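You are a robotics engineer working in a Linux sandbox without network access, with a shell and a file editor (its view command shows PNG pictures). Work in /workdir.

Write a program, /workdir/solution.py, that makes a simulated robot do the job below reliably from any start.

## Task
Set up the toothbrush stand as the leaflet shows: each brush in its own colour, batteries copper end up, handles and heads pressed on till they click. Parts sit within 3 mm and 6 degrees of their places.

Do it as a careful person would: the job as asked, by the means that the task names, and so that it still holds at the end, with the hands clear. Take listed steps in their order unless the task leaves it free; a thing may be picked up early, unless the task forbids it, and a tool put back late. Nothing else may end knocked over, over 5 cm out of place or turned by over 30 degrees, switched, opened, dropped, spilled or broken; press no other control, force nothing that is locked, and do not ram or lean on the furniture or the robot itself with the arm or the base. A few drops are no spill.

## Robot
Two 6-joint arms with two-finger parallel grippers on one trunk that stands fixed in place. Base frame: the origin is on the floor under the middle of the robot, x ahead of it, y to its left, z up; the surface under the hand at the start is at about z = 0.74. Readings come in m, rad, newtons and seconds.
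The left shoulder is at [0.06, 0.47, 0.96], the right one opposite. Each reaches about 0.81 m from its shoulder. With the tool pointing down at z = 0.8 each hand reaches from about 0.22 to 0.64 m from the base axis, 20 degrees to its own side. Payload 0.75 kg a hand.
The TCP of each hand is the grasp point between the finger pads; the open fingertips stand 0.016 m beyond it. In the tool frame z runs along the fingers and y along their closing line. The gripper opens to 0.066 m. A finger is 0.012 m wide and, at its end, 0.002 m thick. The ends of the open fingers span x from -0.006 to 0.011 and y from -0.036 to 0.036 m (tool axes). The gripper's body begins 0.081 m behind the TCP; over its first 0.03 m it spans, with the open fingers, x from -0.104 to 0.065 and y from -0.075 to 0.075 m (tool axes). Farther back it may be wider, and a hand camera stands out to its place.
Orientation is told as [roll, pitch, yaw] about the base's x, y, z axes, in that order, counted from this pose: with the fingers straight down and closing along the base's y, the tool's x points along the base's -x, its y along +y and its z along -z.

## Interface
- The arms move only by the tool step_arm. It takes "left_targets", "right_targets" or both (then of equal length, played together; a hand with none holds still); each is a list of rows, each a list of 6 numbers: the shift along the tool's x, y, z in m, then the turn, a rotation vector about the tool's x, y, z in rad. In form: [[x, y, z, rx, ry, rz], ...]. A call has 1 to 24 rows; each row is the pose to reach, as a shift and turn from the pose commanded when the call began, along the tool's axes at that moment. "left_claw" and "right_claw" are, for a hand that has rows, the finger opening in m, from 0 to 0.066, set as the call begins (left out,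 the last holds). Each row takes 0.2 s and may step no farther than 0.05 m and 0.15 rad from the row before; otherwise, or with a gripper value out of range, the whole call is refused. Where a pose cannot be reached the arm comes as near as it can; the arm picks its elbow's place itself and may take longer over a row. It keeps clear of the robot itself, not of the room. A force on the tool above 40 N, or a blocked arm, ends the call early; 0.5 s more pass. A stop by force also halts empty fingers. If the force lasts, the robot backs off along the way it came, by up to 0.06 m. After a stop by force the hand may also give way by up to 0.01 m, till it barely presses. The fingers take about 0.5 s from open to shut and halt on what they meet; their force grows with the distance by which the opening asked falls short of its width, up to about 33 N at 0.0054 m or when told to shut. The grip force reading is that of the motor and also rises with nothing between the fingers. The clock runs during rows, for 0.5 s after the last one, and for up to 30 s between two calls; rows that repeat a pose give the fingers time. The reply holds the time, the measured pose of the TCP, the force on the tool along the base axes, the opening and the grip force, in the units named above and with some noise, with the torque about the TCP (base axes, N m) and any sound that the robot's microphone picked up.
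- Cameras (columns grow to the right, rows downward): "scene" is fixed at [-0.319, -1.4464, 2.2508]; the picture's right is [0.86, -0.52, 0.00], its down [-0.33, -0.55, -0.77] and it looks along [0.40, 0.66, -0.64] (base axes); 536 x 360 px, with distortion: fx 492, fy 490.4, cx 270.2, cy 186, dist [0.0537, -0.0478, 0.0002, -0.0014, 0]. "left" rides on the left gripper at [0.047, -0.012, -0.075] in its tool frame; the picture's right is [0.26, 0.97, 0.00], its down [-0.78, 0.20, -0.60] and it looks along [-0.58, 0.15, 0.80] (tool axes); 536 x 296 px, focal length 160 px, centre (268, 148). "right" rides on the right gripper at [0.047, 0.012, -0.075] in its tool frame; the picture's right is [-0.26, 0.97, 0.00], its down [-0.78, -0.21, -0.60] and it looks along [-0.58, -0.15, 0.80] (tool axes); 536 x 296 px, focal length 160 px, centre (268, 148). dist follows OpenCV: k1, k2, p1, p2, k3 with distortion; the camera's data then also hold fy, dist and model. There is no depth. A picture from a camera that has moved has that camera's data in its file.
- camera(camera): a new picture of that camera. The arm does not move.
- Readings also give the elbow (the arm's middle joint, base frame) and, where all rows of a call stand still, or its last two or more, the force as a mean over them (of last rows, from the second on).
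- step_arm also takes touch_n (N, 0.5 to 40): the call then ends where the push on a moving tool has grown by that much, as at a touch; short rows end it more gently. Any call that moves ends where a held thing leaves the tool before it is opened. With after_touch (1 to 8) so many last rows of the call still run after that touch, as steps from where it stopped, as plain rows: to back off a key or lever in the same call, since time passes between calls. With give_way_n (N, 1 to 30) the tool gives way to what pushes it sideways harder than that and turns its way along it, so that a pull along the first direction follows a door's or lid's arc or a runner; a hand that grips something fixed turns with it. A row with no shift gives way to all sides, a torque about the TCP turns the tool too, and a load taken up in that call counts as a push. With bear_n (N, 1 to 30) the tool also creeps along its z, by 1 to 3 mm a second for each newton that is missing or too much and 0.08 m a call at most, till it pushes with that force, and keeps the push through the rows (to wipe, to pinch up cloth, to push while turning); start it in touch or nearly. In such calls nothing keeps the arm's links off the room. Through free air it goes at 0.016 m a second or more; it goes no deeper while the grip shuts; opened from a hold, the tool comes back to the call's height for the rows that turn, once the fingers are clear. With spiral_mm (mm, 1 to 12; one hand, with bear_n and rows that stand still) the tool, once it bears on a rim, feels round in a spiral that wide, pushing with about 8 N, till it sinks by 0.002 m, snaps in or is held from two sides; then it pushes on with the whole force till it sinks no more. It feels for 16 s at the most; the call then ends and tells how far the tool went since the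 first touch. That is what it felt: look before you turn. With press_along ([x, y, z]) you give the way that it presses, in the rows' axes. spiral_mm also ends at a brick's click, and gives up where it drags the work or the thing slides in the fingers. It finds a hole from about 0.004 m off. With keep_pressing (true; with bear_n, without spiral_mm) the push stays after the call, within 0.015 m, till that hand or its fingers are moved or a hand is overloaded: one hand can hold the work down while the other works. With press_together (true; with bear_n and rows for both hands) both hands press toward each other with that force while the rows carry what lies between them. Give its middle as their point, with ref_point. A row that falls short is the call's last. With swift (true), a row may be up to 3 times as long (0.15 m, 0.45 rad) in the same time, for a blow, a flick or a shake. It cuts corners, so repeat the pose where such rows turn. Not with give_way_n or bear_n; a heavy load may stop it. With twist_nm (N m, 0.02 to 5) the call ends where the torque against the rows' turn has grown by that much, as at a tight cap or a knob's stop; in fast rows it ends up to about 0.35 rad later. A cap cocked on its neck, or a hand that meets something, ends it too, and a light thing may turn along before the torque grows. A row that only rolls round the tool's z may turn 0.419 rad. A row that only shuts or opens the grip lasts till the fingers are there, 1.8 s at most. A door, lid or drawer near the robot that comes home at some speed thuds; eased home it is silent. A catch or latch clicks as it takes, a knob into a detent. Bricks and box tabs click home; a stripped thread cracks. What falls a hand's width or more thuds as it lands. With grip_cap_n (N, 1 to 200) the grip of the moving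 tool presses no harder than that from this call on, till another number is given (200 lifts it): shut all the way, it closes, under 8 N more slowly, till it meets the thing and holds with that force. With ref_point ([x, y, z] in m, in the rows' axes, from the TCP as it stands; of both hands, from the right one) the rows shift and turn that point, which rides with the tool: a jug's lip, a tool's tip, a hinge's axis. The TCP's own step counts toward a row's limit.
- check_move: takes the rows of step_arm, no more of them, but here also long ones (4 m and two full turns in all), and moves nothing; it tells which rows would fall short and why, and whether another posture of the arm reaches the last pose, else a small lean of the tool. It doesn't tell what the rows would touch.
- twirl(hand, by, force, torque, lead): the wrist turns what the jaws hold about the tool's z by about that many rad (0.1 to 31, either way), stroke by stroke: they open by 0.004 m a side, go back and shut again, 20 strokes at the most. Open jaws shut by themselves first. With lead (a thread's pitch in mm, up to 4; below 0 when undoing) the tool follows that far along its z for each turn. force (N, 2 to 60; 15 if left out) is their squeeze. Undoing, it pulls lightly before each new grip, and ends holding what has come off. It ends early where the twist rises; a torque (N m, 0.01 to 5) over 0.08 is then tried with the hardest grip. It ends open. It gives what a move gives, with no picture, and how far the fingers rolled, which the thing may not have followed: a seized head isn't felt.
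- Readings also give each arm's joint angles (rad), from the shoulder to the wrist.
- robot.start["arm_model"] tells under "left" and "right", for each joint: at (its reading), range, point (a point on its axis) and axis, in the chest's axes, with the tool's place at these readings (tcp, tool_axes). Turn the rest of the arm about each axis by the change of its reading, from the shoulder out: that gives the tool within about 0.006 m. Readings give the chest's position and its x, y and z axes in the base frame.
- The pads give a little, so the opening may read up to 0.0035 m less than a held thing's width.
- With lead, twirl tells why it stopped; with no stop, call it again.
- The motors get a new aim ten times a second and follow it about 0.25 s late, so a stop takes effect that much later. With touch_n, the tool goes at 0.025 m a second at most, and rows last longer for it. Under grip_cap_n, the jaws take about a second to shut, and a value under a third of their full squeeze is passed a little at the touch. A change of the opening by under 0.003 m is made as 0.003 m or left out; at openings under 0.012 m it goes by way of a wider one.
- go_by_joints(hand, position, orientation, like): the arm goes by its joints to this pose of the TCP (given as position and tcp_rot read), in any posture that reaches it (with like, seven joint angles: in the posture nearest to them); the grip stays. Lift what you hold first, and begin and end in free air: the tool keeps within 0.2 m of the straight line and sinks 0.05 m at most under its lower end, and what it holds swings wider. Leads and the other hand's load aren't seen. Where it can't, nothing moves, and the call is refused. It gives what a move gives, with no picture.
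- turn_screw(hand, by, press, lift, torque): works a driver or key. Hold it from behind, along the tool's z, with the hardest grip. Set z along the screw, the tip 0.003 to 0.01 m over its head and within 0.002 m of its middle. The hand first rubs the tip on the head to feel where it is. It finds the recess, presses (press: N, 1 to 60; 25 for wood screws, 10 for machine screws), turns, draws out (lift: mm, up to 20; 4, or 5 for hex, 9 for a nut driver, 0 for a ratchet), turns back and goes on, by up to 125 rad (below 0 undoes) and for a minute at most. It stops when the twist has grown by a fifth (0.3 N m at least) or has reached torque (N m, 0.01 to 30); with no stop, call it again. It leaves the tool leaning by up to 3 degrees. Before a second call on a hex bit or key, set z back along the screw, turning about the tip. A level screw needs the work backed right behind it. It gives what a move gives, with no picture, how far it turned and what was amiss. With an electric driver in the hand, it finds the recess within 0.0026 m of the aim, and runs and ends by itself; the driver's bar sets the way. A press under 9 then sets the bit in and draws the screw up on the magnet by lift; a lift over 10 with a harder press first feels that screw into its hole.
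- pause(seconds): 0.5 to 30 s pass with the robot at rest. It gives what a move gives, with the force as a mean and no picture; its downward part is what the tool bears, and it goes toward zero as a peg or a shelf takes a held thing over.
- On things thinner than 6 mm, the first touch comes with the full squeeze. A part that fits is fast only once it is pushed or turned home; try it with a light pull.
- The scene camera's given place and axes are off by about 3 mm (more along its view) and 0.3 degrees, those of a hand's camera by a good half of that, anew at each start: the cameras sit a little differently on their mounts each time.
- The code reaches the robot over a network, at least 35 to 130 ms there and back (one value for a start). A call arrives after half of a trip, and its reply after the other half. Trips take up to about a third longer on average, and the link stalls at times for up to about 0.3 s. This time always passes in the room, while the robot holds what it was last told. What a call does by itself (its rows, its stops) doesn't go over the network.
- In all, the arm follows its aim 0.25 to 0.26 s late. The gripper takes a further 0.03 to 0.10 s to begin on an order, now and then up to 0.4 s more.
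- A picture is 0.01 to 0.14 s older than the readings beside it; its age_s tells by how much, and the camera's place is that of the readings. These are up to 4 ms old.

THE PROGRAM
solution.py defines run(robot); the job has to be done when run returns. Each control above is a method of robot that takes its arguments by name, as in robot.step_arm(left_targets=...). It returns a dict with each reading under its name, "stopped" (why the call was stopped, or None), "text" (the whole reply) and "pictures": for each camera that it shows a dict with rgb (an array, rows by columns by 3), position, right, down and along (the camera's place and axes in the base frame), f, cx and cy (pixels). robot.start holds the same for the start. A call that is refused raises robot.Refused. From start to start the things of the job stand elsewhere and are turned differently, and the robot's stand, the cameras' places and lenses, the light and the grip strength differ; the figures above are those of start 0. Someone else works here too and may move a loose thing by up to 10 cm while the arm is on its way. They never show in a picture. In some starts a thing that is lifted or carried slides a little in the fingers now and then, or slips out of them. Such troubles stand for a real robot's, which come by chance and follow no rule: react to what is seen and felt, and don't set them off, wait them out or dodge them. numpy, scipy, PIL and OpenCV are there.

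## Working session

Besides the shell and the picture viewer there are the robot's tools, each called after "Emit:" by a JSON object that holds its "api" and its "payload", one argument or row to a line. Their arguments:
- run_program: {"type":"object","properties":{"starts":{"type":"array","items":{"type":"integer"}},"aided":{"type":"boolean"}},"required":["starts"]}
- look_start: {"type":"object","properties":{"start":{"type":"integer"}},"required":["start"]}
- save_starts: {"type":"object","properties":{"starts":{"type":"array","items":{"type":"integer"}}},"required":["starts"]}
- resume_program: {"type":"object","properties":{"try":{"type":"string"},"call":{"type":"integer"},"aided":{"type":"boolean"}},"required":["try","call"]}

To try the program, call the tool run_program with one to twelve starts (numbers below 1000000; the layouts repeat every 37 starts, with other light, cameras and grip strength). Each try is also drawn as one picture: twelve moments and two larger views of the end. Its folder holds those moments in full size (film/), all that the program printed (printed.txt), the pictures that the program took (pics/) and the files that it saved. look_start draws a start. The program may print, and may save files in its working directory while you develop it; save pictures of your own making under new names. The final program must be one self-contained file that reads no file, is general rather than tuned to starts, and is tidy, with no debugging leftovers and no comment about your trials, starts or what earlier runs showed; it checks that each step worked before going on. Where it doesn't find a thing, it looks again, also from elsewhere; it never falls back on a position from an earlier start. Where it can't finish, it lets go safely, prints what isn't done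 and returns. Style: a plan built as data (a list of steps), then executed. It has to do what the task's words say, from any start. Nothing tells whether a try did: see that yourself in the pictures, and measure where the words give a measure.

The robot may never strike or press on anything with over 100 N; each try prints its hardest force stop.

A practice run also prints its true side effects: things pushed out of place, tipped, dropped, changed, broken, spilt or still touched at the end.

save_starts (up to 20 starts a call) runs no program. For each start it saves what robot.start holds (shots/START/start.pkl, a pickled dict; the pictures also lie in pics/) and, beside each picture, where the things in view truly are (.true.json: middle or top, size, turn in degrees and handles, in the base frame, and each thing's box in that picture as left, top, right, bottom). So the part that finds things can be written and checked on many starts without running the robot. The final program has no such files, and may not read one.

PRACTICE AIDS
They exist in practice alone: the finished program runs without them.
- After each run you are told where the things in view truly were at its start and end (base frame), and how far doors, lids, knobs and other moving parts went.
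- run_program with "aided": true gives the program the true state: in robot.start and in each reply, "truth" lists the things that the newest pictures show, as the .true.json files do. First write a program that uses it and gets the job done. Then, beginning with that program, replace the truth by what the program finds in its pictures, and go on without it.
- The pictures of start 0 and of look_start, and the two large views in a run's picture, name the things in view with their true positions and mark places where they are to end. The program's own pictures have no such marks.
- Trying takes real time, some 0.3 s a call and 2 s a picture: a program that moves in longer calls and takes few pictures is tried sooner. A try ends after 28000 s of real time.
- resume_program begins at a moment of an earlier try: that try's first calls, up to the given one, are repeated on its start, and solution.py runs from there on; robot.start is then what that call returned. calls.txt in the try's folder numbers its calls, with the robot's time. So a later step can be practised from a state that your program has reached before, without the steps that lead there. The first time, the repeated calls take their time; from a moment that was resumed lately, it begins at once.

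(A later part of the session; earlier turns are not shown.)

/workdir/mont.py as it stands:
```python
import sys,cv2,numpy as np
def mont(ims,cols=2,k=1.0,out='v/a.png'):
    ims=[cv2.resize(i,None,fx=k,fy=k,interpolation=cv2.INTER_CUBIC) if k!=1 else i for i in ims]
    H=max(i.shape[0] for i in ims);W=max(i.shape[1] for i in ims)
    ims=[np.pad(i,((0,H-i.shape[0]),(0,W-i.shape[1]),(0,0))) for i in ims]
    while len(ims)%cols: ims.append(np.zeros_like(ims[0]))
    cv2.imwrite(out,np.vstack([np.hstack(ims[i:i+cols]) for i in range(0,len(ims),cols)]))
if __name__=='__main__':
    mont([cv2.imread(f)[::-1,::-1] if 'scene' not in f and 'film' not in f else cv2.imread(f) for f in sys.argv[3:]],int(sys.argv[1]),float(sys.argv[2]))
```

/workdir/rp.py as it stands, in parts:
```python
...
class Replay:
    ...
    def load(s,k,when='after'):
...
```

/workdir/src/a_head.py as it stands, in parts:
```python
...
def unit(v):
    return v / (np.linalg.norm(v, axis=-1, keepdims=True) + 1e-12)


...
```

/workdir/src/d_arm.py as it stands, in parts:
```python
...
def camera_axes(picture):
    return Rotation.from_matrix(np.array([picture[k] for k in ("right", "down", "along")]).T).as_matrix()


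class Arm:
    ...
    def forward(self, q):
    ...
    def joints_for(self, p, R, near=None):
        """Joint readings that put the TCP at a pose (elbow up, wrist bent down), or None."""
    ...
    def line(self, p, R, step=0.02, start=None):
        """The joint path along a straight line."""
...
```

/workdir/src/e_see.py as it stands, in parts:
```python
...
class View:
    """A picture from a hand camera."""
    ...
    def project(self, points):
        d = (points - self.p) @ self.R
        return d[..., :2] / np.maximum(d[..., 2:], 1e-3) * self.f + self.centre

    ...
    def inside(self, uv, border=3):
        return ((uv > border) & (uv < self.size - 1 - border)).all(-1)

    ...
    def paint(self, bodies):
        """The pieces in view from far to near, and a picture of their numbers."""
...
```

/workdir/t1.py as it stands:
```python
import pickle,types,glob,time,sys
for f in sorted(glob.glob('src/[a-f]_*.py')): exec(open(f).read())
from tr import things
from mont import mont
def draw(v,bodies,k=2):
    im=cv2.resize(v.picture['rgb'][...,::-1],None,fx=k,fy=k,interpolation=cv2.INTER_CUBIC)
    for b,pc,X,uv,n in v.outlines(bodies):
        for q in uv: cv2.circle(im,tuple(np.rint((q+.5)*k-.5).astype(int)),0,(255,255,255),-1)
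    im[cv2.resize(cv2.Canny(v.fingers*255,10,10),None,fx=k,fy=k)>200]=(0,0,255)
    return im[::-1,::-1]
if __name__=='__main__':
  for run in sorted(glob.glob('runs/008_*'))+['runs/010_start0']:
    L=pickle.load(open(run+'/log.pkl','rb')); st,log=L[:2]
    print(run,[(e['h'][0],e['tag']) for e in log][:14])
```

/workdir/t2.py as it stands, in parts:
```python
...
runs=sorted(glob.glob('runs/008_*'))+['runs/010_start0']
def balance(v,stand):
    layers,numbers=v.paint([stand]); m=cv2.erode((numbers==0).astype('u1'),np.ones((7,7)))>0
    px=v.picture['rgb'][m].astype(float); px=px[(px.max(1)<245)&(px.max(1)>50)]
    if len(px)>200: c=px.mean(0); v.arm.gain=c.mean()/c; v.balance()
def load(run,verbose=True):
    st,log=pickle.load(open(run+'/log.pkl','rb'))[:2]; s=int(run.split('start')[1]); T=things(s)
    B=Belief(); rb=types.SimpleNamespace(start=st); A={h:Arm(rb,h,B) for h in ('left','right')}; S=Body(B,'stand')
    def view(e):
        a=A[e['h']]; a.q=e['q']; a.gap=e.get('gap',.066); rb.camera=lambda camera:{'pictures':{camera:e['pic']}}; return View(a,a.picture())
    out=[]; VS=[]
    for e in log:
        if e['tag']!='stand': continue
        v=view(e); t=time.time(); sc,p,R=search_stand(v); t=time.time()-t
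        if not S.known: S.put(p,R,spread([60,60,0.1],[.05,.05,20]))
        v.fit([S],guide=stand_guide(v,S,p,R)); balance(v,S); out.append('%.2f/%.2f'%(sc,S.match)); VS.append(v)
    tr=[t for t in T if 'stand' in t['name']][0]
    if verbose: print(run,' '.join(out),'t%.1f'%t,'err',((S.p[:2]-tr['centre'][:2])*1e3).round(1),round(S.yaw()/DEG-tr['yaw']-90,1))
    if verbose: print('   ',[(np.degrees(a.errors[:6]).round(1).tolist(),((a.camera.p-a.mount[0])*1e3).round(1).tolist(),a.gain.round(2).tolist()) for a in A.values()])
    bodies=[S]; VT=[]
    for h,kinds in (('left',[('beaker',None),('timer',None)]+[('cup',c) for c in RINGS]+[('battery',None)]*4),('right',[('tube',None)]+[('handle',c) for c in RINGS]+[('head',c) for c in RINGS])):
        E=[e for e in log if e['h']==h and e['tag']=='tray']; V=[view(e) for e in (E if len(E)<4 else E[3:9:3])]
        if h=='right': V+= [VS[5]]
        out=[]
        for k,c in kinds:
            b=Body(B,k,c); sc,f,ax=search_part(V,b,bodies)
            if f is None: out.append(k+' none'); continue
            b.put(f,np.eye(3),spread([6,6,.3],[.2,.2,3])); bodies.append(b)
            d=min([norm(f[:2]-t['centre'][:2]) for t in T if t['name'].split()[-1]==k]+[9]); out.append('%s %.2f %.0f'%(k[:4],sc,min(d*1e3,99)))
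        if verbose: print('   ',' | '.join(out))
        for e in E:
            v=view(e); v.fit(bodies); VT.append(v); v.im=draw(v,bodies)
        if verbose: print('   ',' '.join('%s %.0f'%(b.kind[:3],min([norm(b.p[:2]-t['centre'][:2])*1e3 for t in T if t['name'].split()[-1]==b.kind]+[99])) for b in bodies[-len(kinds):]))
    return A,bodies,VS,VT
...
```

View /workdir/v/a.png

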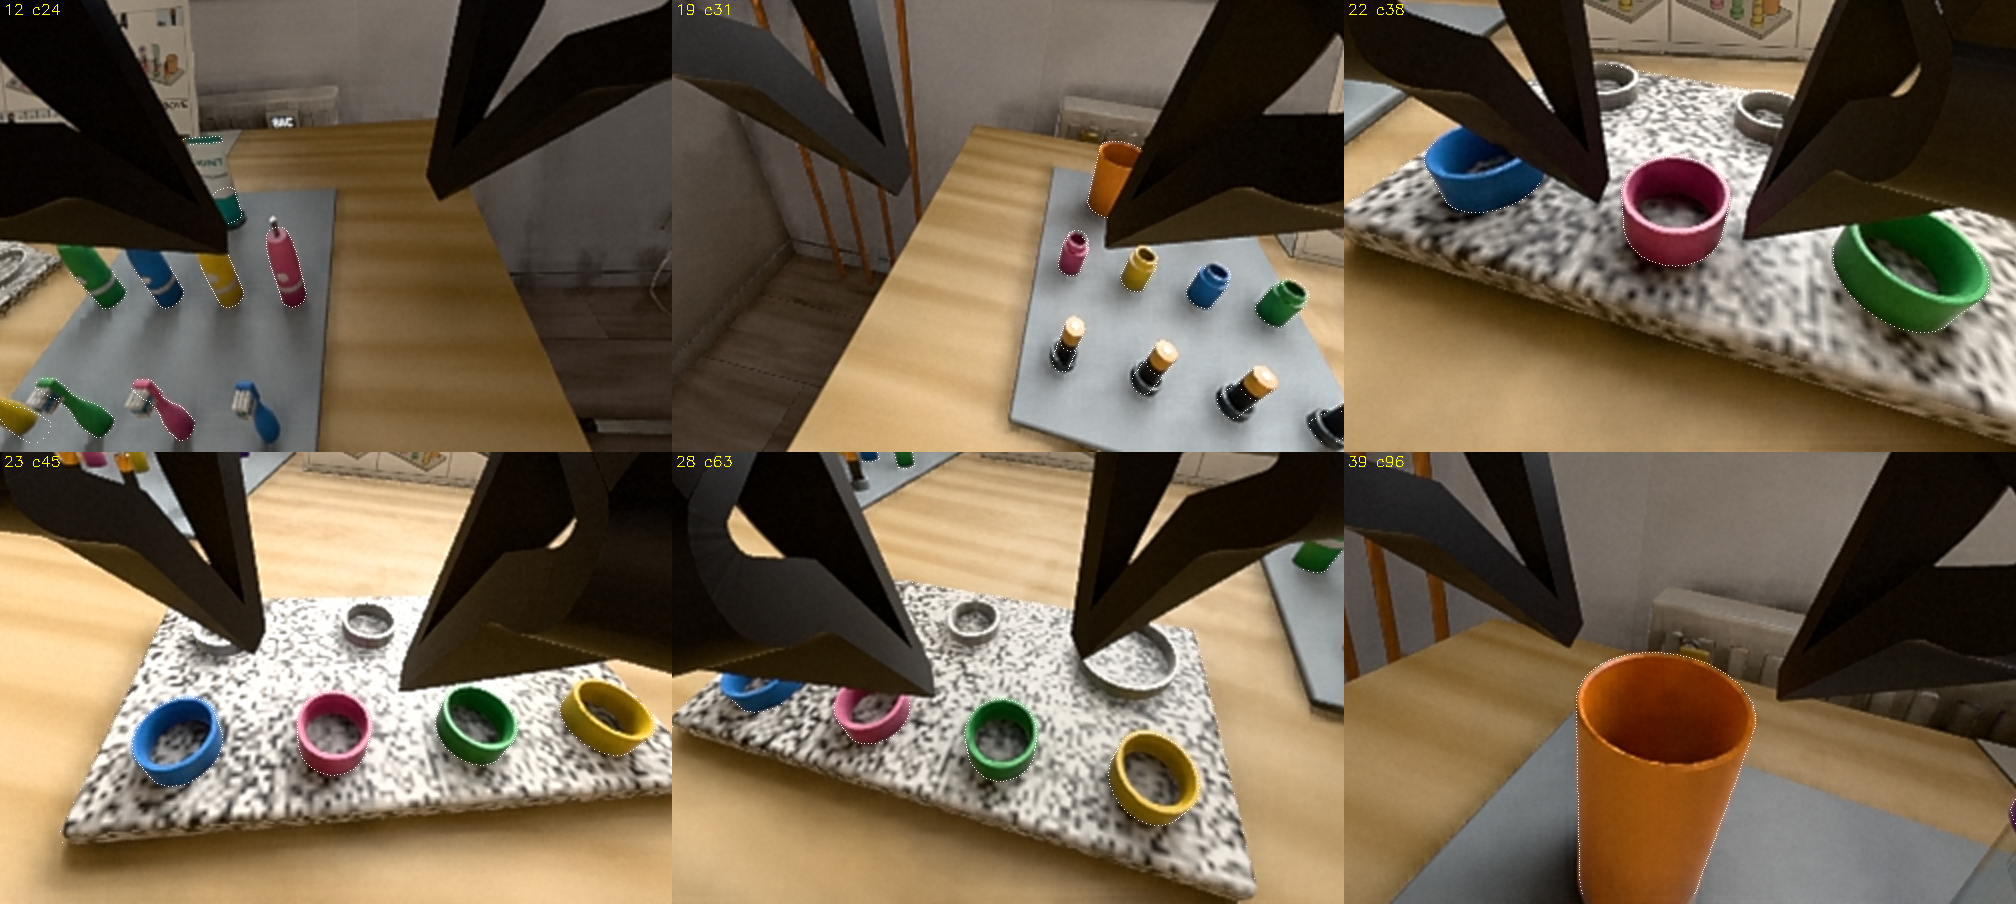

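```bash
cd /workdir && cat > k1.py <<'EOF'
from rp import *
R=Replay(sys.argv[1])
for s in R.L['sends']:
    if s[0] in map(int,sys.argv[2:]):
        a=R.job.arms[s[1]]; p,_,J=a.forward(s[5]); d=unit(p-a.forward(s[2])[0])
        print(s[0],s[1],'E',((s[4]-s[5]-s[6][:,0])*1e3).round(0),'dq',np.sign(s[5]-s[2]),'Jd',(J[:3].T@d).round(2),'Jz',(J[2]).round(2),s[7],s[8])
EOF
python3 k1.py 012 41 42 59 60 73 74 88 89
cat > t4.py <<'EOF'
from t2 import *
import collections
im=np.full((900,1800,3),255,np.uint8); COL={'yellow':(0,200,220),'orange':(0,100,255),'copper':(0,0,120),'wood':(150,150,150),'pink':(255,0,255),'blue':(255,0,0),'green':(0,160,0),'purple':(150,0,100),'teal':(160,160,0),'tray':(0,0,0)}
rng=np.random.default_rng(0); n=0
for run in runs[:6]:
  A,bodies,VS,VT=load(run,False)
  for h in ('left',):
    D=collections.defaultdict(list)
    for v in VS+VT:
        if v.arm.side!=h or v not in VT: continue
        v.balance(); layers,num=v.paint(bodies)
        for k,(b,pc,_,_) in enumerate(layers):
            m=cv2.erode((num==k).astype('u1'),np.ones((3,3)))>0; D[pc.colour]+=list(v.rgb[m])
        for name,P in (('wood',np.c_[rng.uniform(.25,.42,3000),rng.uniform(.1,.6,3000),np.full(3000,.74)]),('wood',np.c_[rng.uniform(.5,.85,3000),rng.uniform(.57,.64,3000),np.full(3000,.74)]),('tray',np.c_[rng.uniform(.55,.68,3000),rng.uniform(.38,.46,3000),np.full(3000,.748)])):
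            uv=v.project(P); uv=uv[v.inside(uv)].astype(int); uv=uv[num[uv[:,1],uv[:,0]]<0]; D[name]+=list(v.rgb[uv[:,1],uv[:,0]])
    ox,oy=600*(n%3),450*(n//3); n+=1
    for c in ('wood','orange','yellow','copper'):
        X=np.array(D[c]); X=X[rng.permutation(len(X))[:500]]; H=cv2.cvtColor(X[None],cv2.COLOR_RGB2HSV)[0]
        for h_,s_,v_ in H: cv2.circle(im,(int(ox+np.clip(h_,0,70)*8),int(oy+440-s_*430)),1,COL[c],-1)
    for t in range(0,70,10): cv2.line(im,(ox+t*8,oy),(ox+t*8,oy+440),(220,220,220))
    for t in range(0,11,2): cv2.line(im,(ox,oy+440-t*43),(ox+560,oy+440-t*43),(220,220,220))
    print(run,' '.join('%s %s'%(c[:3],np.percentile(cv2.cvtColor(np.array(D[c])[None],cv2.COLOR_RGB2HSV)[0]*[1,100,100],[10,90],axis=0).T.round().astype(int).ravel().tolist()) for c in ('blue','pink','green','purple','black','tray')))
cv2.imwrite('v/a.png',im)
EOF
sed -i "s/VT.append(v); v.im=draw(v,bodies)/VT.append(v)/" t2.py; python3 t4.py
```

```text
41 left E [ 23. -14.  13.  24.  -3. -16.] dq [ 1. -1.  1. -1. -1.  1.] Jd [0.39 0.08 0.17 0.12 0.03 0.  ] Jz [-0.   -0.44 -0.23 -0.03 -0.01 -0.  ] [13.8, -8.0, -0.2] [-0.02, -0.02, 0.29]
42 left E [-1.  0. -1.  1.  0. -0.] dq [ 1. -1.  1. -1. -1.  1.] Jd [0.41 0.06 0.12 0.12 0.01 0.  ] Jz [-0.   -0.44 -0.23 -0.03 -0.01 -0.  ] [-1.6, 3.2, 0.0] [-0.44, 0.07, 0.04]
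59 right E [ 7.  6.  6. -0. 21. -5.] dq [ 1. -1.  1. -1.  1.  1.] Jd [ 0.18  0.17  0.33  0.07  0.17 -0.  ] Jz [ 0.   -0.53 -0.28 -0.03 -0.02  0.  ] [10.3, 22.7, 0.2] [0.03, 0.18, -0.16]
60 right E [-0.  0. -1.  0. -0. -2.] dq [ 1. -1.  1. -1.  1.  1.] Jd [ 0.05  0.21  0.37  0.04  0.19 -0.  ] Jz [ 0.   -0.53 -0.28 -0.03 -0.02  0.  ] [-1.2, -0.6, -0.5] [0.47, 0.11, 0.09]
73 right E [  1.  11. -14.   2. -10.  23.] dq [ 1.  1. -1. -1.  1.  1.] Jd [ 0.08 -0.3  -0.4  -0.02 -0.2  -0.  ] Jz [ 0.   -0.58 -0.32 -0.04 -0.05  0.  ] [-6.9, -19.8, -1.1] [-0.06, -0.19, 0.24]
74 right E [-0. -0. -0.  0.  1.  1.] dq [ 1.  1.  1. -1. -1. -1.] Jd [ 0.3   0.47  0.24  0.09 -0.   -0.  ] Jz [ 0.   -0.58 -0.32 -0.04 -0.05  0.  ] [1.1, 2.3, -3.3] [-0.32, -0.24, -0.08]
88 right E [-3.  1. 23. -8.  8. -3.] dq [ 1. -1.  1. -1.  1.  1.] Jd [-0.04  0.2   0.37  0.    0.2  -0.  ] Jz [ 0.   -0.53 -0.28 -0.02 -0.03  0.  ] [8.9, 23.2, -0.3] [0.0, 0.43, -0.07]
89 right E [-1.  0. -0. -0. -2. -6.] dq [ 1. -1.  1.  1.  1.  1.] Jd [ 0.34  0.08  0.24  0.1   0.13 -0.  ] Jz [ 0.   -0.53 -0.28 -0.02 -0.03  0.  ] [-2.5, -9.3, -0.3] [0.45, 0.14, 0.04]
runs/008_start1 blu [208, 216, 51, 100, 21, 53] pin [32, 342, 11, 86, 22, 56] gre [124, 146, 37, 94, 16, 43] pur [246, 270, 17, 84, 23, 69] bla [127, 210, 15, 100, 2, 31] tra [206, 214, 15, 19, 40, 60]
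runs/008_start13 blu [208, 216, 58, 97, 23, 51] pin [35, 342, 9, 77, 25, 59] gre [119, 143, 30, 82, 20, 46] pur [251, 273, 16, 75, 25, 60] bla [38, 211, 24, 63, 5, 52] tra [207, 212, 14, 19, 38, 53]
runs/008_start20 blu [209, 218, 51, 100, 17, 51] pin [330, 348, 39, 94, 20, 52] gre [111, 136, 26, 92, 15, 52] pur [256, 275, 25, 88, 18, 58] bla [43, 212, 10, 100, 1, 19] tra [205, 216, 14, 18, 38, 53]
runs/008_start27 blu [209, 218, 44, 96, 25, 65] pin [330, 342, 34, 84, 28, 69] gre [127, 151, 31, 90, 20, 55] pur [254, 275, 17, 71, 32, 81] bla [208, 223, 16, 75, 6, 33] tra [207, 214, 13, 18, 50, 65]
runs/008_start28 blu [209, 218, 48, 96, 21, 52] pin [332, 344, 40, 89, 23, 55] gre [110, 139, 28, 84, 18, 43] pur [254, 273, 20, 78, 25, 66] bla [53, 220, 11, 64, 2, 30] tra [208, 213, 13, 19, 37, 59]
runs/008_start8 blu [210, 217, 53, 96, 25, 59] pin [328, 340, 35, 65, 27, 60] gre [119, 143, 33, 79, 21, 48] pur [254, 267, 10, 64, 34, 62] bla [206, 220, 17, 66, 6, 31] tra [207, 213, 12, 20, 38, 57]
```

View /workdir/v/a.png

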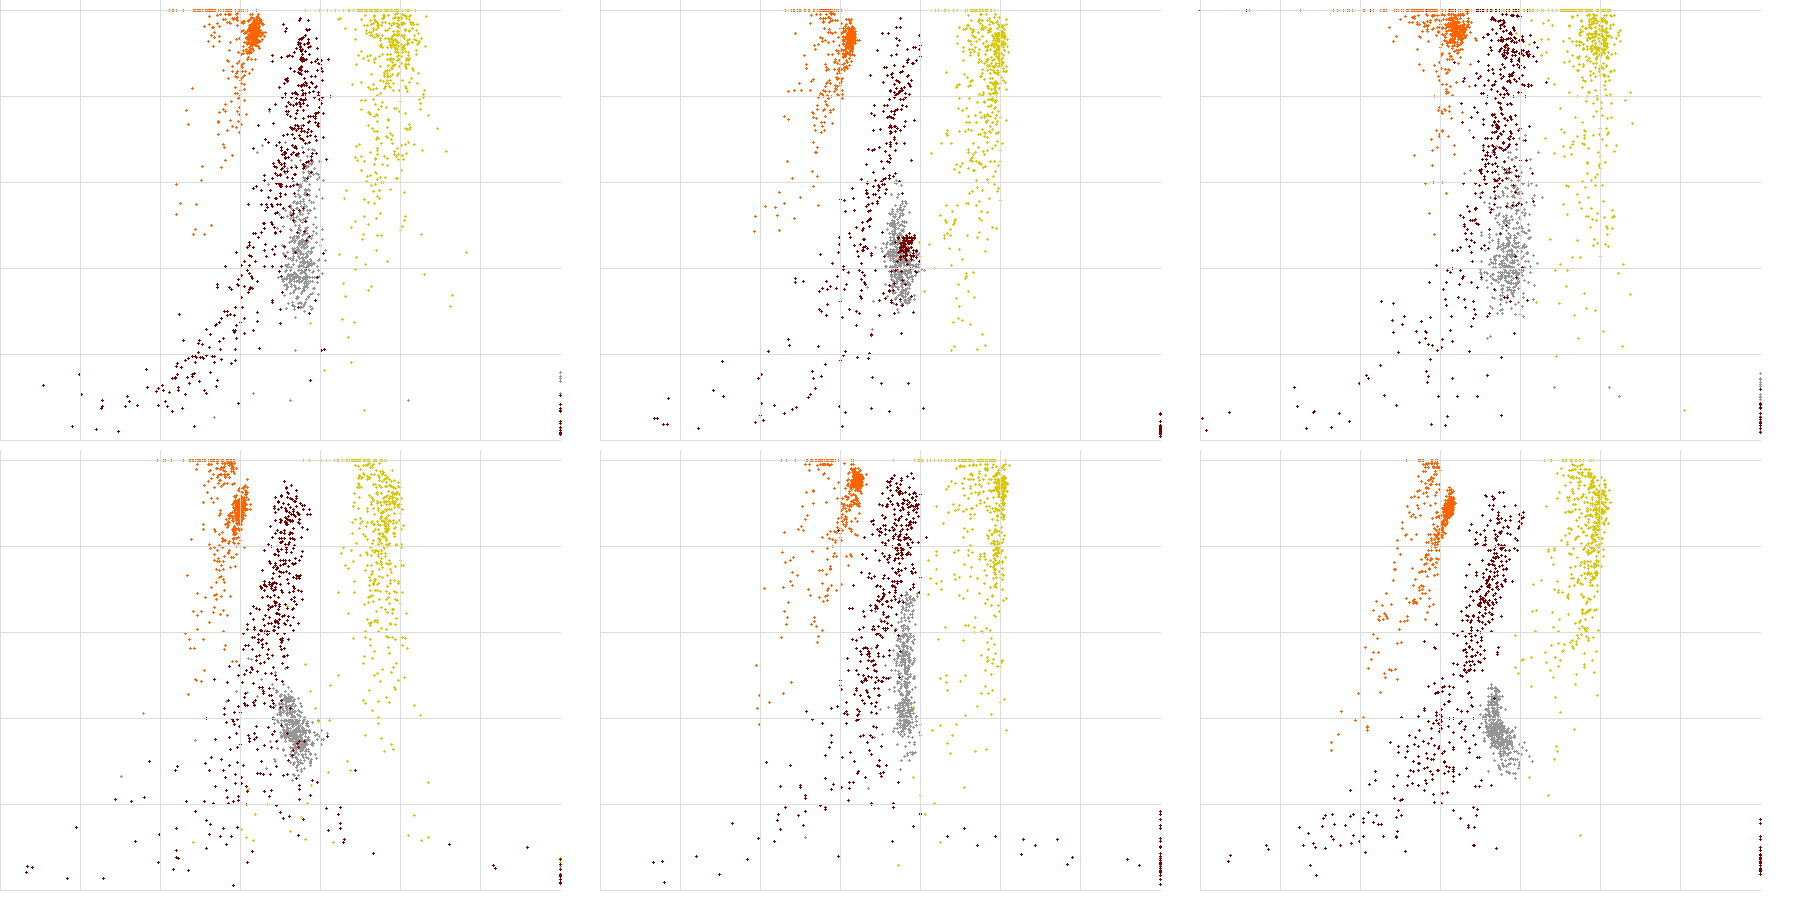

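```bash
cd /workdir && python3 - <<'EOF'
from rp import *
R=Replay('012')
for i,(n,k,r) in enumerate(R.L['calls']):
    if i+1 in (39,40,41,42,43,58,59,60,61,72,73,74):
        h='left' if i<50 else 'right'; print(i+1,k,r['time_s'],r[h+'_finger_gap'],r[h+'_grasp_force'],r[h+'_position'],r[h+'_tcp_rot'],r[h+'_contact_force'])
print(R.L['calls'][39][2].keys())
EOF
```

```text
39 {'left_claw': 0.0} 80.4 0.0319 32.9 [0.5344, 0.1045, 0.777] [0.005, -0.258, -0.26] [-10.5, 9.3, 0.4]
40 {} 85.8 0.031 33.0 [0.3459, 0.0989, 0.7741] [0.01, -0.217, -0.089] [14.8, -11.1, -0.4]
41 {} 88.0 0.031 33.5 [0.2925, 0.0941, 0.7742] [0.007, -0.233, -0.048] [13.8, -8.0, -0.2]
42 {'left_claw': 0.0} 89.4 0.031 32.8 [0.2922, 0.094, 0.7742] [0.007, -0.233, -0.049] [-1.6, 3.2, 0.0]
43 {'left_claw': 0.046} 90.8 0.0459 0.1 [0.2928, 0.0944, 0.7746] [0.011, -0.237, -0.049] [-1.9, 4.1, -2.3]
58 {'right_claw': 0.0} 112.8 0.031 33.2 [0.3095, 0.0372, 0.7789] [-0.026, -0.283, 1.058] [-1.1, -2.0, 0.3]
59 {} 115.8 0.0319 32.9 [0.2816, 0.0088, 0.7787] [-0.063, -0.206, 0.658] [10.3, 22.7, 0.2]
60 {'right_claw': 0.0} 117.2 0.0319 32.7 [0.2815, 0.0086, 0.7787] [-0.063, -0.206, 0.656] [-1.2, -0.6, -0.5]
61 {'right_claw': 0.046} 118.7 0.0459 0.0 [0.282, 0.0083, 0.7792] [-0.066, -0.206, 0.658] [-0.8, -1.3, -3.2]
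72 {'right_claw': 0.0} 129.0 0.0319 33.2 [0.2866, 0.012, 0.7808] [-0.007, -0.3, 0.667] [4.5, 8.8, 0.1]
73 {} 131.2 0.0319 33.2 [0.2994, 0.055, 0.7919] [0.061, -0.387, 0.454] [-6.9, -19.8, -1.1]
74 {'right_claw': 0.0} 132.6 0.0319 32.7 [0.2992, 0.055, 0.7916] [0.061, -0.388, 0.455] [1.1, 2.3, -3.3]
dict_keys(['stopped', 'time_s', 'left_position', 'left_tcp_rot', 'left_contact_force', 'left_torque', 'left_finger_gap', 'left_grasp_force', 'left_joint angles', 'left_elbow', 'right_position', 'right_tcp_rot', 'right_contact_force', 'right_torque', 'right_finger_gap', 'right_grasp_force', 'right_joint angles', 'right_elbow', "left joints allow a turn about the tool's z of", 'chest position', 'chest axes', 'truth'])
```

View /workdir/runs/012_start0/film.png

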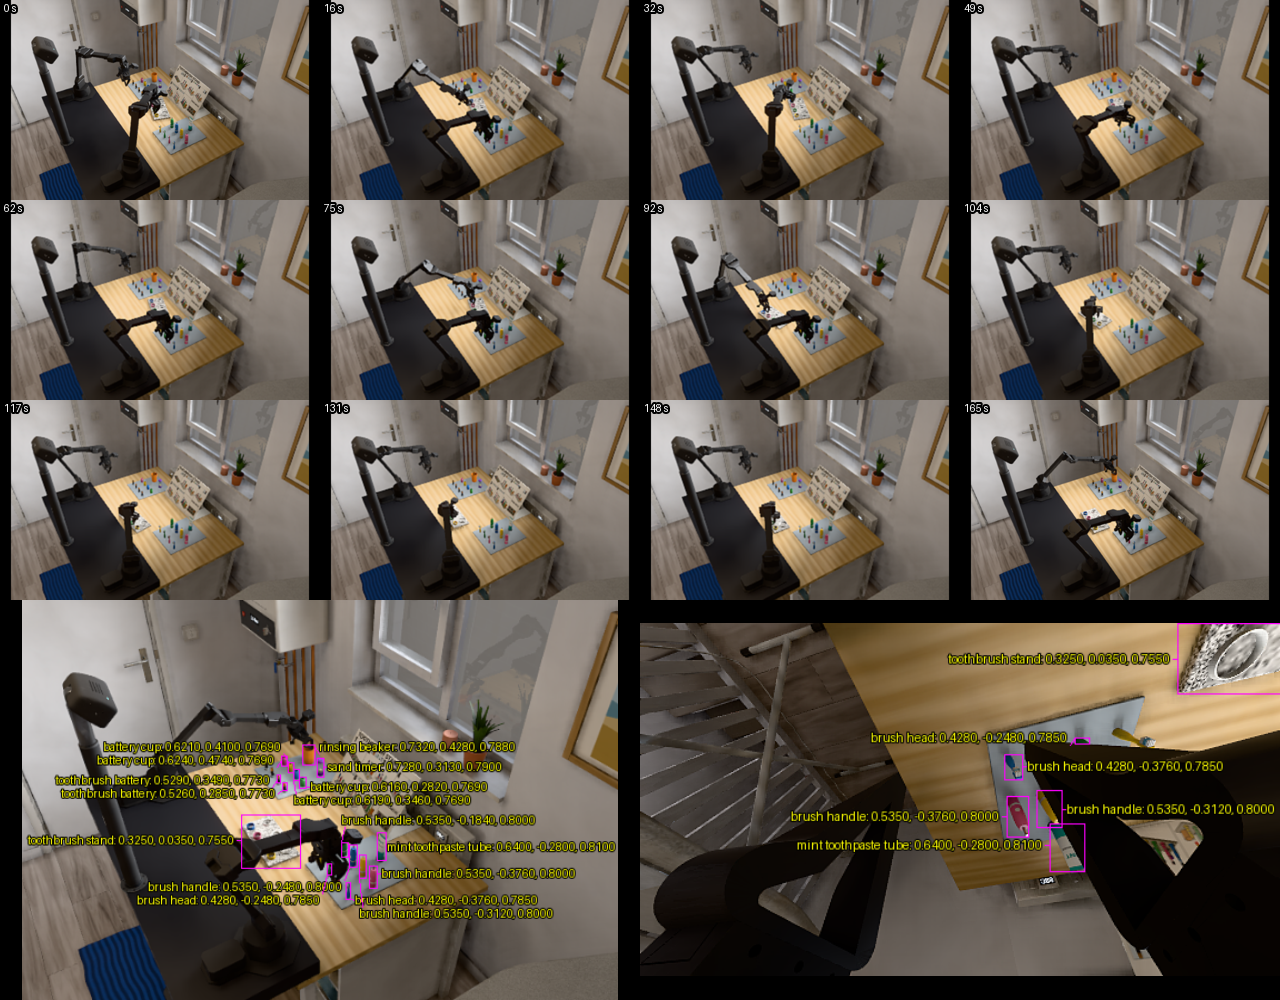

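```bash
cd /workdir && cat > p1.py <<'EOF'
from rp import *
import json
R=Replay('012'); v=R.load(22); a=R.job.arms['left']; ims=[]
for n in ('016','018'):
    j=json.load(open(f'runs/011_start0/pics/{n}_left.json')); pic=dict(v.picture); pic.update({k:np.array(j[k]) for k in ('position','right','down','along')}); pic['rgb']=np.array(Image.open(f'runs/011_start0/pics/{n}_left.png').convert('RGB'))
    Rt=camera_axes(pic)@a.mount[1].T; e=a.errors; a.errors=0*e; a.q=a.joints_for(pic['position']-Rt@a.mount[0],Rt); a.errors=e; a.gap=.066
    w=View(a,pic); im=cv2.resize((((pic['rgb'][...,::-1]/255.)**.5)*255).astype('u1'),None,fx=2,fy=2)
    for x,z,c in ((.15,.74,(0,0,255)),(.17,.74,(0,255,0)),(.19,.74,(255,0,0)),(.15,.78,(0,0,255)),(.15,.80,(0,255,255))):
        P=np.c_[np.full(60,x),np.linspace(-.5,.2,60),np.full(60,z)]
        for q in w.project(P): cv2.circle(im,tuple((q*2).astype(int)),1,c,-1)
    ims.append(im[::-1,::-1])
mont(ims,2,.9)
EOF
python3 p1.py
```

```text
Traceback (most recent call last):
  File "/workdir/p1.py", line 7, in <module>
    w=View(a,pic); im=cv2.resize((((pic['rgb'][...,::-1]/255.)**.5)*255).astype('u1'),None,fx=2,fy=2)
  File "<string>", line 30, in __init__
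  File "<string>", line 41, in aim
  File "<string>", line 45, in pose
  File "<string>", line 64, in pose
  File "<string>", line 61, in true
TypeError: unsupported operand type(s) for +: 'NoneType' and 'float'
```

View /workdir/v/a.png

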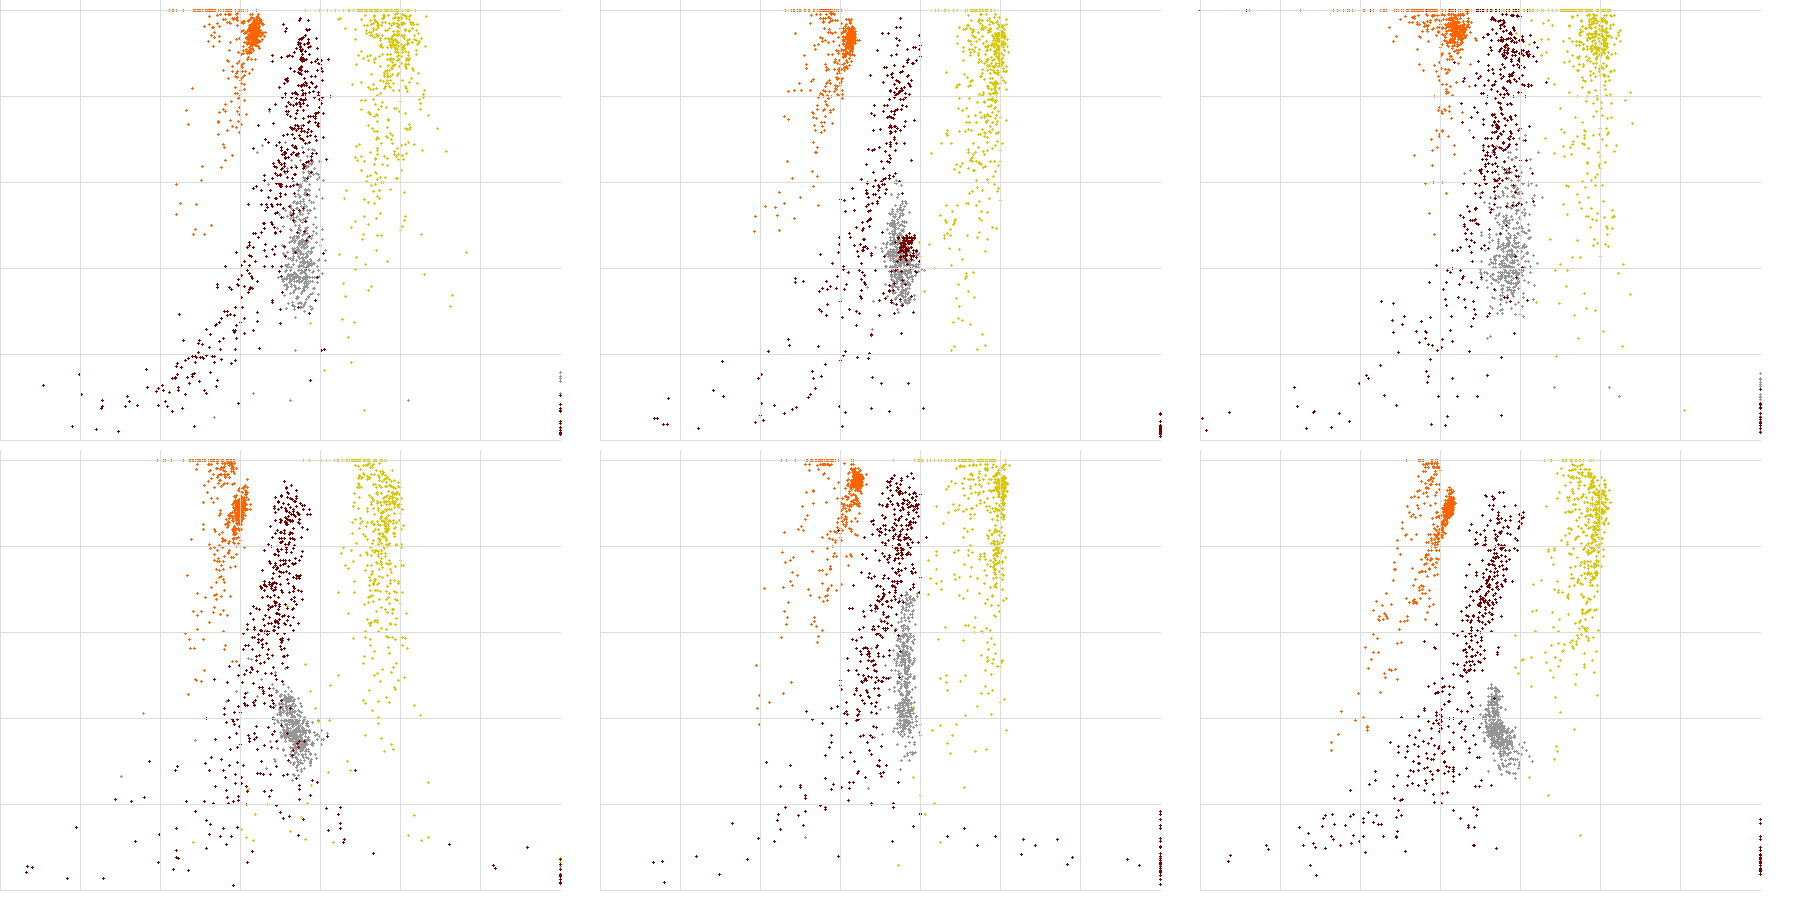

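```bash
cd /workdir && ls && wc -l src/*.py dev.py && cat src/a_head.py src/b_shapes.py src/c_belief.py
```

```text
build.sh
dev.py
k1.py
kin0.py
mont.py
old
p1.py
pics
rp.py
runs
shots
solution.py
src
start0
t1.py
t2.py
t3.py
t4.py
topview.py
tr.py
up.py
v
x_run.py
   49 src/a_head.py
   92 src/b_shapes.py
   78 src/c_belief.py
  199 src/d_arm.py
  185 src/e_see.py
   89 src/f_find.py
   91 src/g_plan.py
  339 src/h_job.py
   48 dev.py
 1170 total
import cv2
import numpy as np
from scipy.spatial.transform import Rotation

MM = 0.001
DEG = np.pi / 180
UP = np.array([0.0, 0.0, 1.0])
FLAT = np.array([1.0, 1.0, 0.0])


class Trouble(Exception):
    """A step did not work."""


def turn(vector):
    return cv2.Rodrigues(np.asarray(vector, float))[0]


def turn_of(R):
    return Rotation.from_matrix(R).as_rotvec()


def spin(angle):
    return turn(UP * angle)


def unit(v):
    return v / (np.linalg.norm(v, axis=-1, keepdims=True) + 1e-12)


def norm(v):
    return float(np.linalg.norm(v))


def wrap(angle):
    return (angle + np.pi) % (2 * np.pi) - np.pi


def bearing(v):
    return float(np.arctan2(v[1], v[0]))


def skew(v):
    return np.array([[0, -v[2], v[1]], [v[2], 0, -v[0]], [-v[1], v[0], 0]])


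def spread(shift, angle):
    """Six standard deviations from shifts in mm and turns in degrees."""
    return np.r_[np.broadcast_to(shift, 3) * MM, np.broadcast_to(angle, 3) * DEG]


# ---------------------------------------------------------------- shapes (given in mm)

class Lathe:
    """A turned piece of one colour: radius against height."""

    def __init__(self, colour, profile, at=(0, 0, 0)):
        self.colour, self.profile, self.at = colour, np.array(profile) * MM, np.array(at) * MM
        a = np.linspace(0, 2 * np.pi, 24, endpoint=False)
        rings = [self.at + np.c_[r * np.cos(a), r * np.sin(a), z + 0 * a] for r, z in self.profile]
        self.hulls = np.array([np.vstack(pair) for pair in zip(rings, rings[1:])])
        self.middle = self.hulls.mean((0, 1))

    def radius(self, z):
        return np.interp(z, self.profile[:, 1], self.profile[:, 0])

    def outline(self, eye, step):
        """Points of the outline as seen from `eye`, and their outward normals."""
        eye = eye - self.at
        far, toward = np.hypot(*eye[:2]), bearing(eye)
        P = np.vstack([[0, self.profile[0, 1]], self.profile, [0, self.profile[-1, 1]]])
        runs = np.diff(P, axis=0)
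        faces = unit(np.c_[runs[:, 1], -runs[:, 0]])
        rows = []
        for start, run, n in zip(P, runs, faces):
            cosine = (start[0] + n[1] / n[0] * (start[1] - eye[2])) / far if n[0] > 1e-3 else 1
            if abs(cosine) < 1:
                k = max(1, round(norm(run) / step))
                along = start + np.outer((np.arange(k) + 0.5) / k, run)
                for a in toward + np.arccos(cosine), toward - np.arccos(cosine):
                    rows.append(np.c_[along, np.tile([*n, a], (k, 1))])
        for (r, z), m, n in zip(P[1:], faces, faces[1:]):
            if m[0] * n[1] > m[1] * n[0]:
                a = np.linspace(0, 2 * np.pi, max(8, int(2 * np.pi * r / step)), endpoint=False)
                sight = np.c_[far * np.cos(a - toward) - r, eye[2] - z + 0 * a]
                normal = unit(np.outer(abs(sight @ n), m) + np.outer(abs(sight @ m), n))
                rows.append(np.c_[r + 0 * a, z + 0 * a, normal, a][(sight @ m) * (sight @ n) < 0])
        r, z, nr, nz, a = np.vstack(rows).T
        return np.c_[r * np.cos(a), r * np.sin(a), z] + self.at, np.c_[nr * np.cos(a), nr * np.sin(a), nz]


class Block:
    """A convex stack of rectangles of one colour: half depth, half width and height of each."""

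    def __init__(self, colour, levels, at=(0, 0, 0)):
        self.colour, self.at = colour, np.array(at) * MM
        corners = [(i * x, j * y, z) for x, y, z in levels for i in (1, -1) for j in (1, -1)]
        self.hulls = np.array([corners]) * MM + self.at
        self.middle = self.hulls.mean((0, 1))

    def radius(self, z):
        return 0 * z + 0.8 * self.hulls[..., 1].max()

    def outline(self, eye, step):
        corners = self.hulls[0]
        rays, ahead = corners - eye, unit(self.middle - eye)
        across = unit(np.cross(ahead, [0.3, 0.5, 0.8]))
        flat = np.c_[rays @ across, rays @ np.cross(ahead, across)] / (rays @ ahead)[:, None]
        order = cv2.convexHull((flat * 1e3).astype("f4"), returnPoints=False)[:, 0]
        points, normals = [], []
        for i, j in zip(order, np.roll(order, 1)):
            k = max(1, int(norm(corners[i] - corners[j]) / step))
            n = unit(np.cross(rays[i], rays[j]))
            points.append(corners[i] + np.outer((np.arange(k) + 0.5) / k, corners[j] - corners[i]))
            normals.append(np.tile(-np.sign(n @ ahead) * n, (k, 1)))
        return np.vstack(points), np.vstack(normals)


# ---------------------------------------------------------------- the kit

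TABLE, TRAY, SLAB = 0.74, 8 * MM, 17 * MM
RINGS = {"blue": (-38, 97.5), "pink": (-38, 32.5), "green": (-38, -32.5), "yellow": (-38, -97.5)}
REAR_RINGS = {"timer": (32, 90), "tube": (32, 5), "beaker": (32, -88)}
SIZES = {"timer": (85, 15), "tube": (125, 14), "beaker": (81, 28), "cup": (43, 12.5), "battery": (50, 7),
         "handle": (104, 12.5), "head": (75, 7)}  # height and radius


def pieces_of(kind, colour):
    """What a thing looks like. Its origin is under its middle and its front faces -x."""
    return {
        "stand": [Block("grey", [(68, 135, 5), (68, 135, 14), (65, 132, 17)])]
        + [Lathe(c, [(15.8, 17), (15.8, 31)], (*at, 0)) for c, at in RINGS.items()],
        "timer": [Lathe("purple", [(15, 0), (15, 12.5)]), Lathe("purple", [(15, 72), (15, 85)])],
        "tube": [Lathe("teal", [(13.2, 10), (13.5, 45)]), Block("teal", [(1.5, 20.5, 119), (1, 20.5, 125)])],
        "beaker": [Lathe("orange", [(24, 0), (28.1, 81)])],
        "cup": [Lathe(colour, [(12, 0), (12.4, 33), (9.8, 33), (9.8, 43)])],
        "battery": [Lathe("black", [(7, 0), (7, 33.8)]), Lathe("copper", [(7, 33.8), (7, 49)])],
        "handle": [Lathe(colour, [(12.2, 0), (12.3, 54), (11.5, 72), (9.1, 85.5)])],
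        "head": [Lathe(colour, [(6.8, 0), (6.9, 16), (6, 26), (4.1, 36), (3.1, 46), (3.2, 55)]),
                 Block(colour, [(2.2, 5.1, 56), (2.2, 5.1, 75)])],
    }[kind]


# ---------------------------------------------------------------- what is known, and how well

class Belief:
    """One Kalman filter over the arms' errors, the cameras' mounts and the poses of all things."""

    def __init__(self):
        self.members, self.cov = [], np.zeros((0, 0))

    def add(self, member, sigma):
        member.slots = slice(len(self.cov), len(self.cov) + len(sigma))
        self.members.append(member)
        self.cov = np.pad(self.cov, (0, len(sigma)))
        self.cov[member.slots, member.slots] = np.diag(np.square(sigma))

    def shift(self, step):
        for member in self.members:
            member.shift(step[member.slots])

    def save(self):
        return self.cov.copy(), [member.state() for member in self.members]

    def restore(self, saved):
        self.cov = saved[0].copy()
        for member, state in zip(self.members, saved[1]):
            member.__dict__.update(state)


class Body:
    """A rigid thing whose pose is kept relative to its parent: a hand, the stand or the room."""

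    def __init__(self, belief, kind, colour=None):
        self.belief, self.kind, self.colour = belief, kind, colour
        self.name = "%s %s" % (colour, kind) if colour else kind
        self.pieces = pieces_of(kind, colour) if kind != "camera" else []
        self.parent, self.p, self.R, self.known = None, np.zeros(3), np.eye(3), False
        self.match, self.shown = 0.0, 0
        self.height, self.radius = np.array(SIZES.get(kind, (0, 0))) * MM
        belief.add(self, spread(1, 1))

    def pose(self):
        if self.parent is None:
            return self.p, self.R
        p, R = self.parent.pose()
        return p + R @ self.p, R @ self.R

    def yaw(self):
        return bearing(self.pose()[1][:, 0])

    def twist(self):
        """How the filter's numbers move this body, as a twist about the room's origin."""
        if self.parent is None:
            J, R = np.zeros((6, len(self.belief.cov))), np.eye(3)
        else:
            J, R = self.parent.twist(), self.parent.pose()[1]
        J[:, self.slots] = np.block([[R, skew(self.pose()[0]) @ R], [0 * R, R]])
        return J

    def shift(self, step):
        self.p, self.R = self.p + step[:3], turn(step[3:]) @ self.R

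    def state(self):
        return {key: getattr(self, key) for key in ("parent", "p", "R", "known")}

    def put(self, p, R, sigma, parent=None, pivot=None):
        """Start afresh from a pose in the room."""
        origin, axes = (np.zeros(3), np.eye(3)) if parent is None else parent.pose()
        self.parent, self.p, self.R, self.known = parent, (p - origin) @ axes, axes.T @ R, True
        self.belief.cov[self.slots] = self.belief.cov[:, self.slots] = 0
        self.blur(sigma, pivot)

    def blur(self, sigma, pivot=None):
        """It may have moved by about `sigma`, turning about `pivot` (in its parent's frame)."""
        T = np.eye(6)
        if pivot is not None:
            T[:3, 3:] = skew(pivot - self.p)
        self.belief.cov[self.slots, self.slots] += T @ np.diag(np.square(sigma) + 1e-10) @ T.T
```

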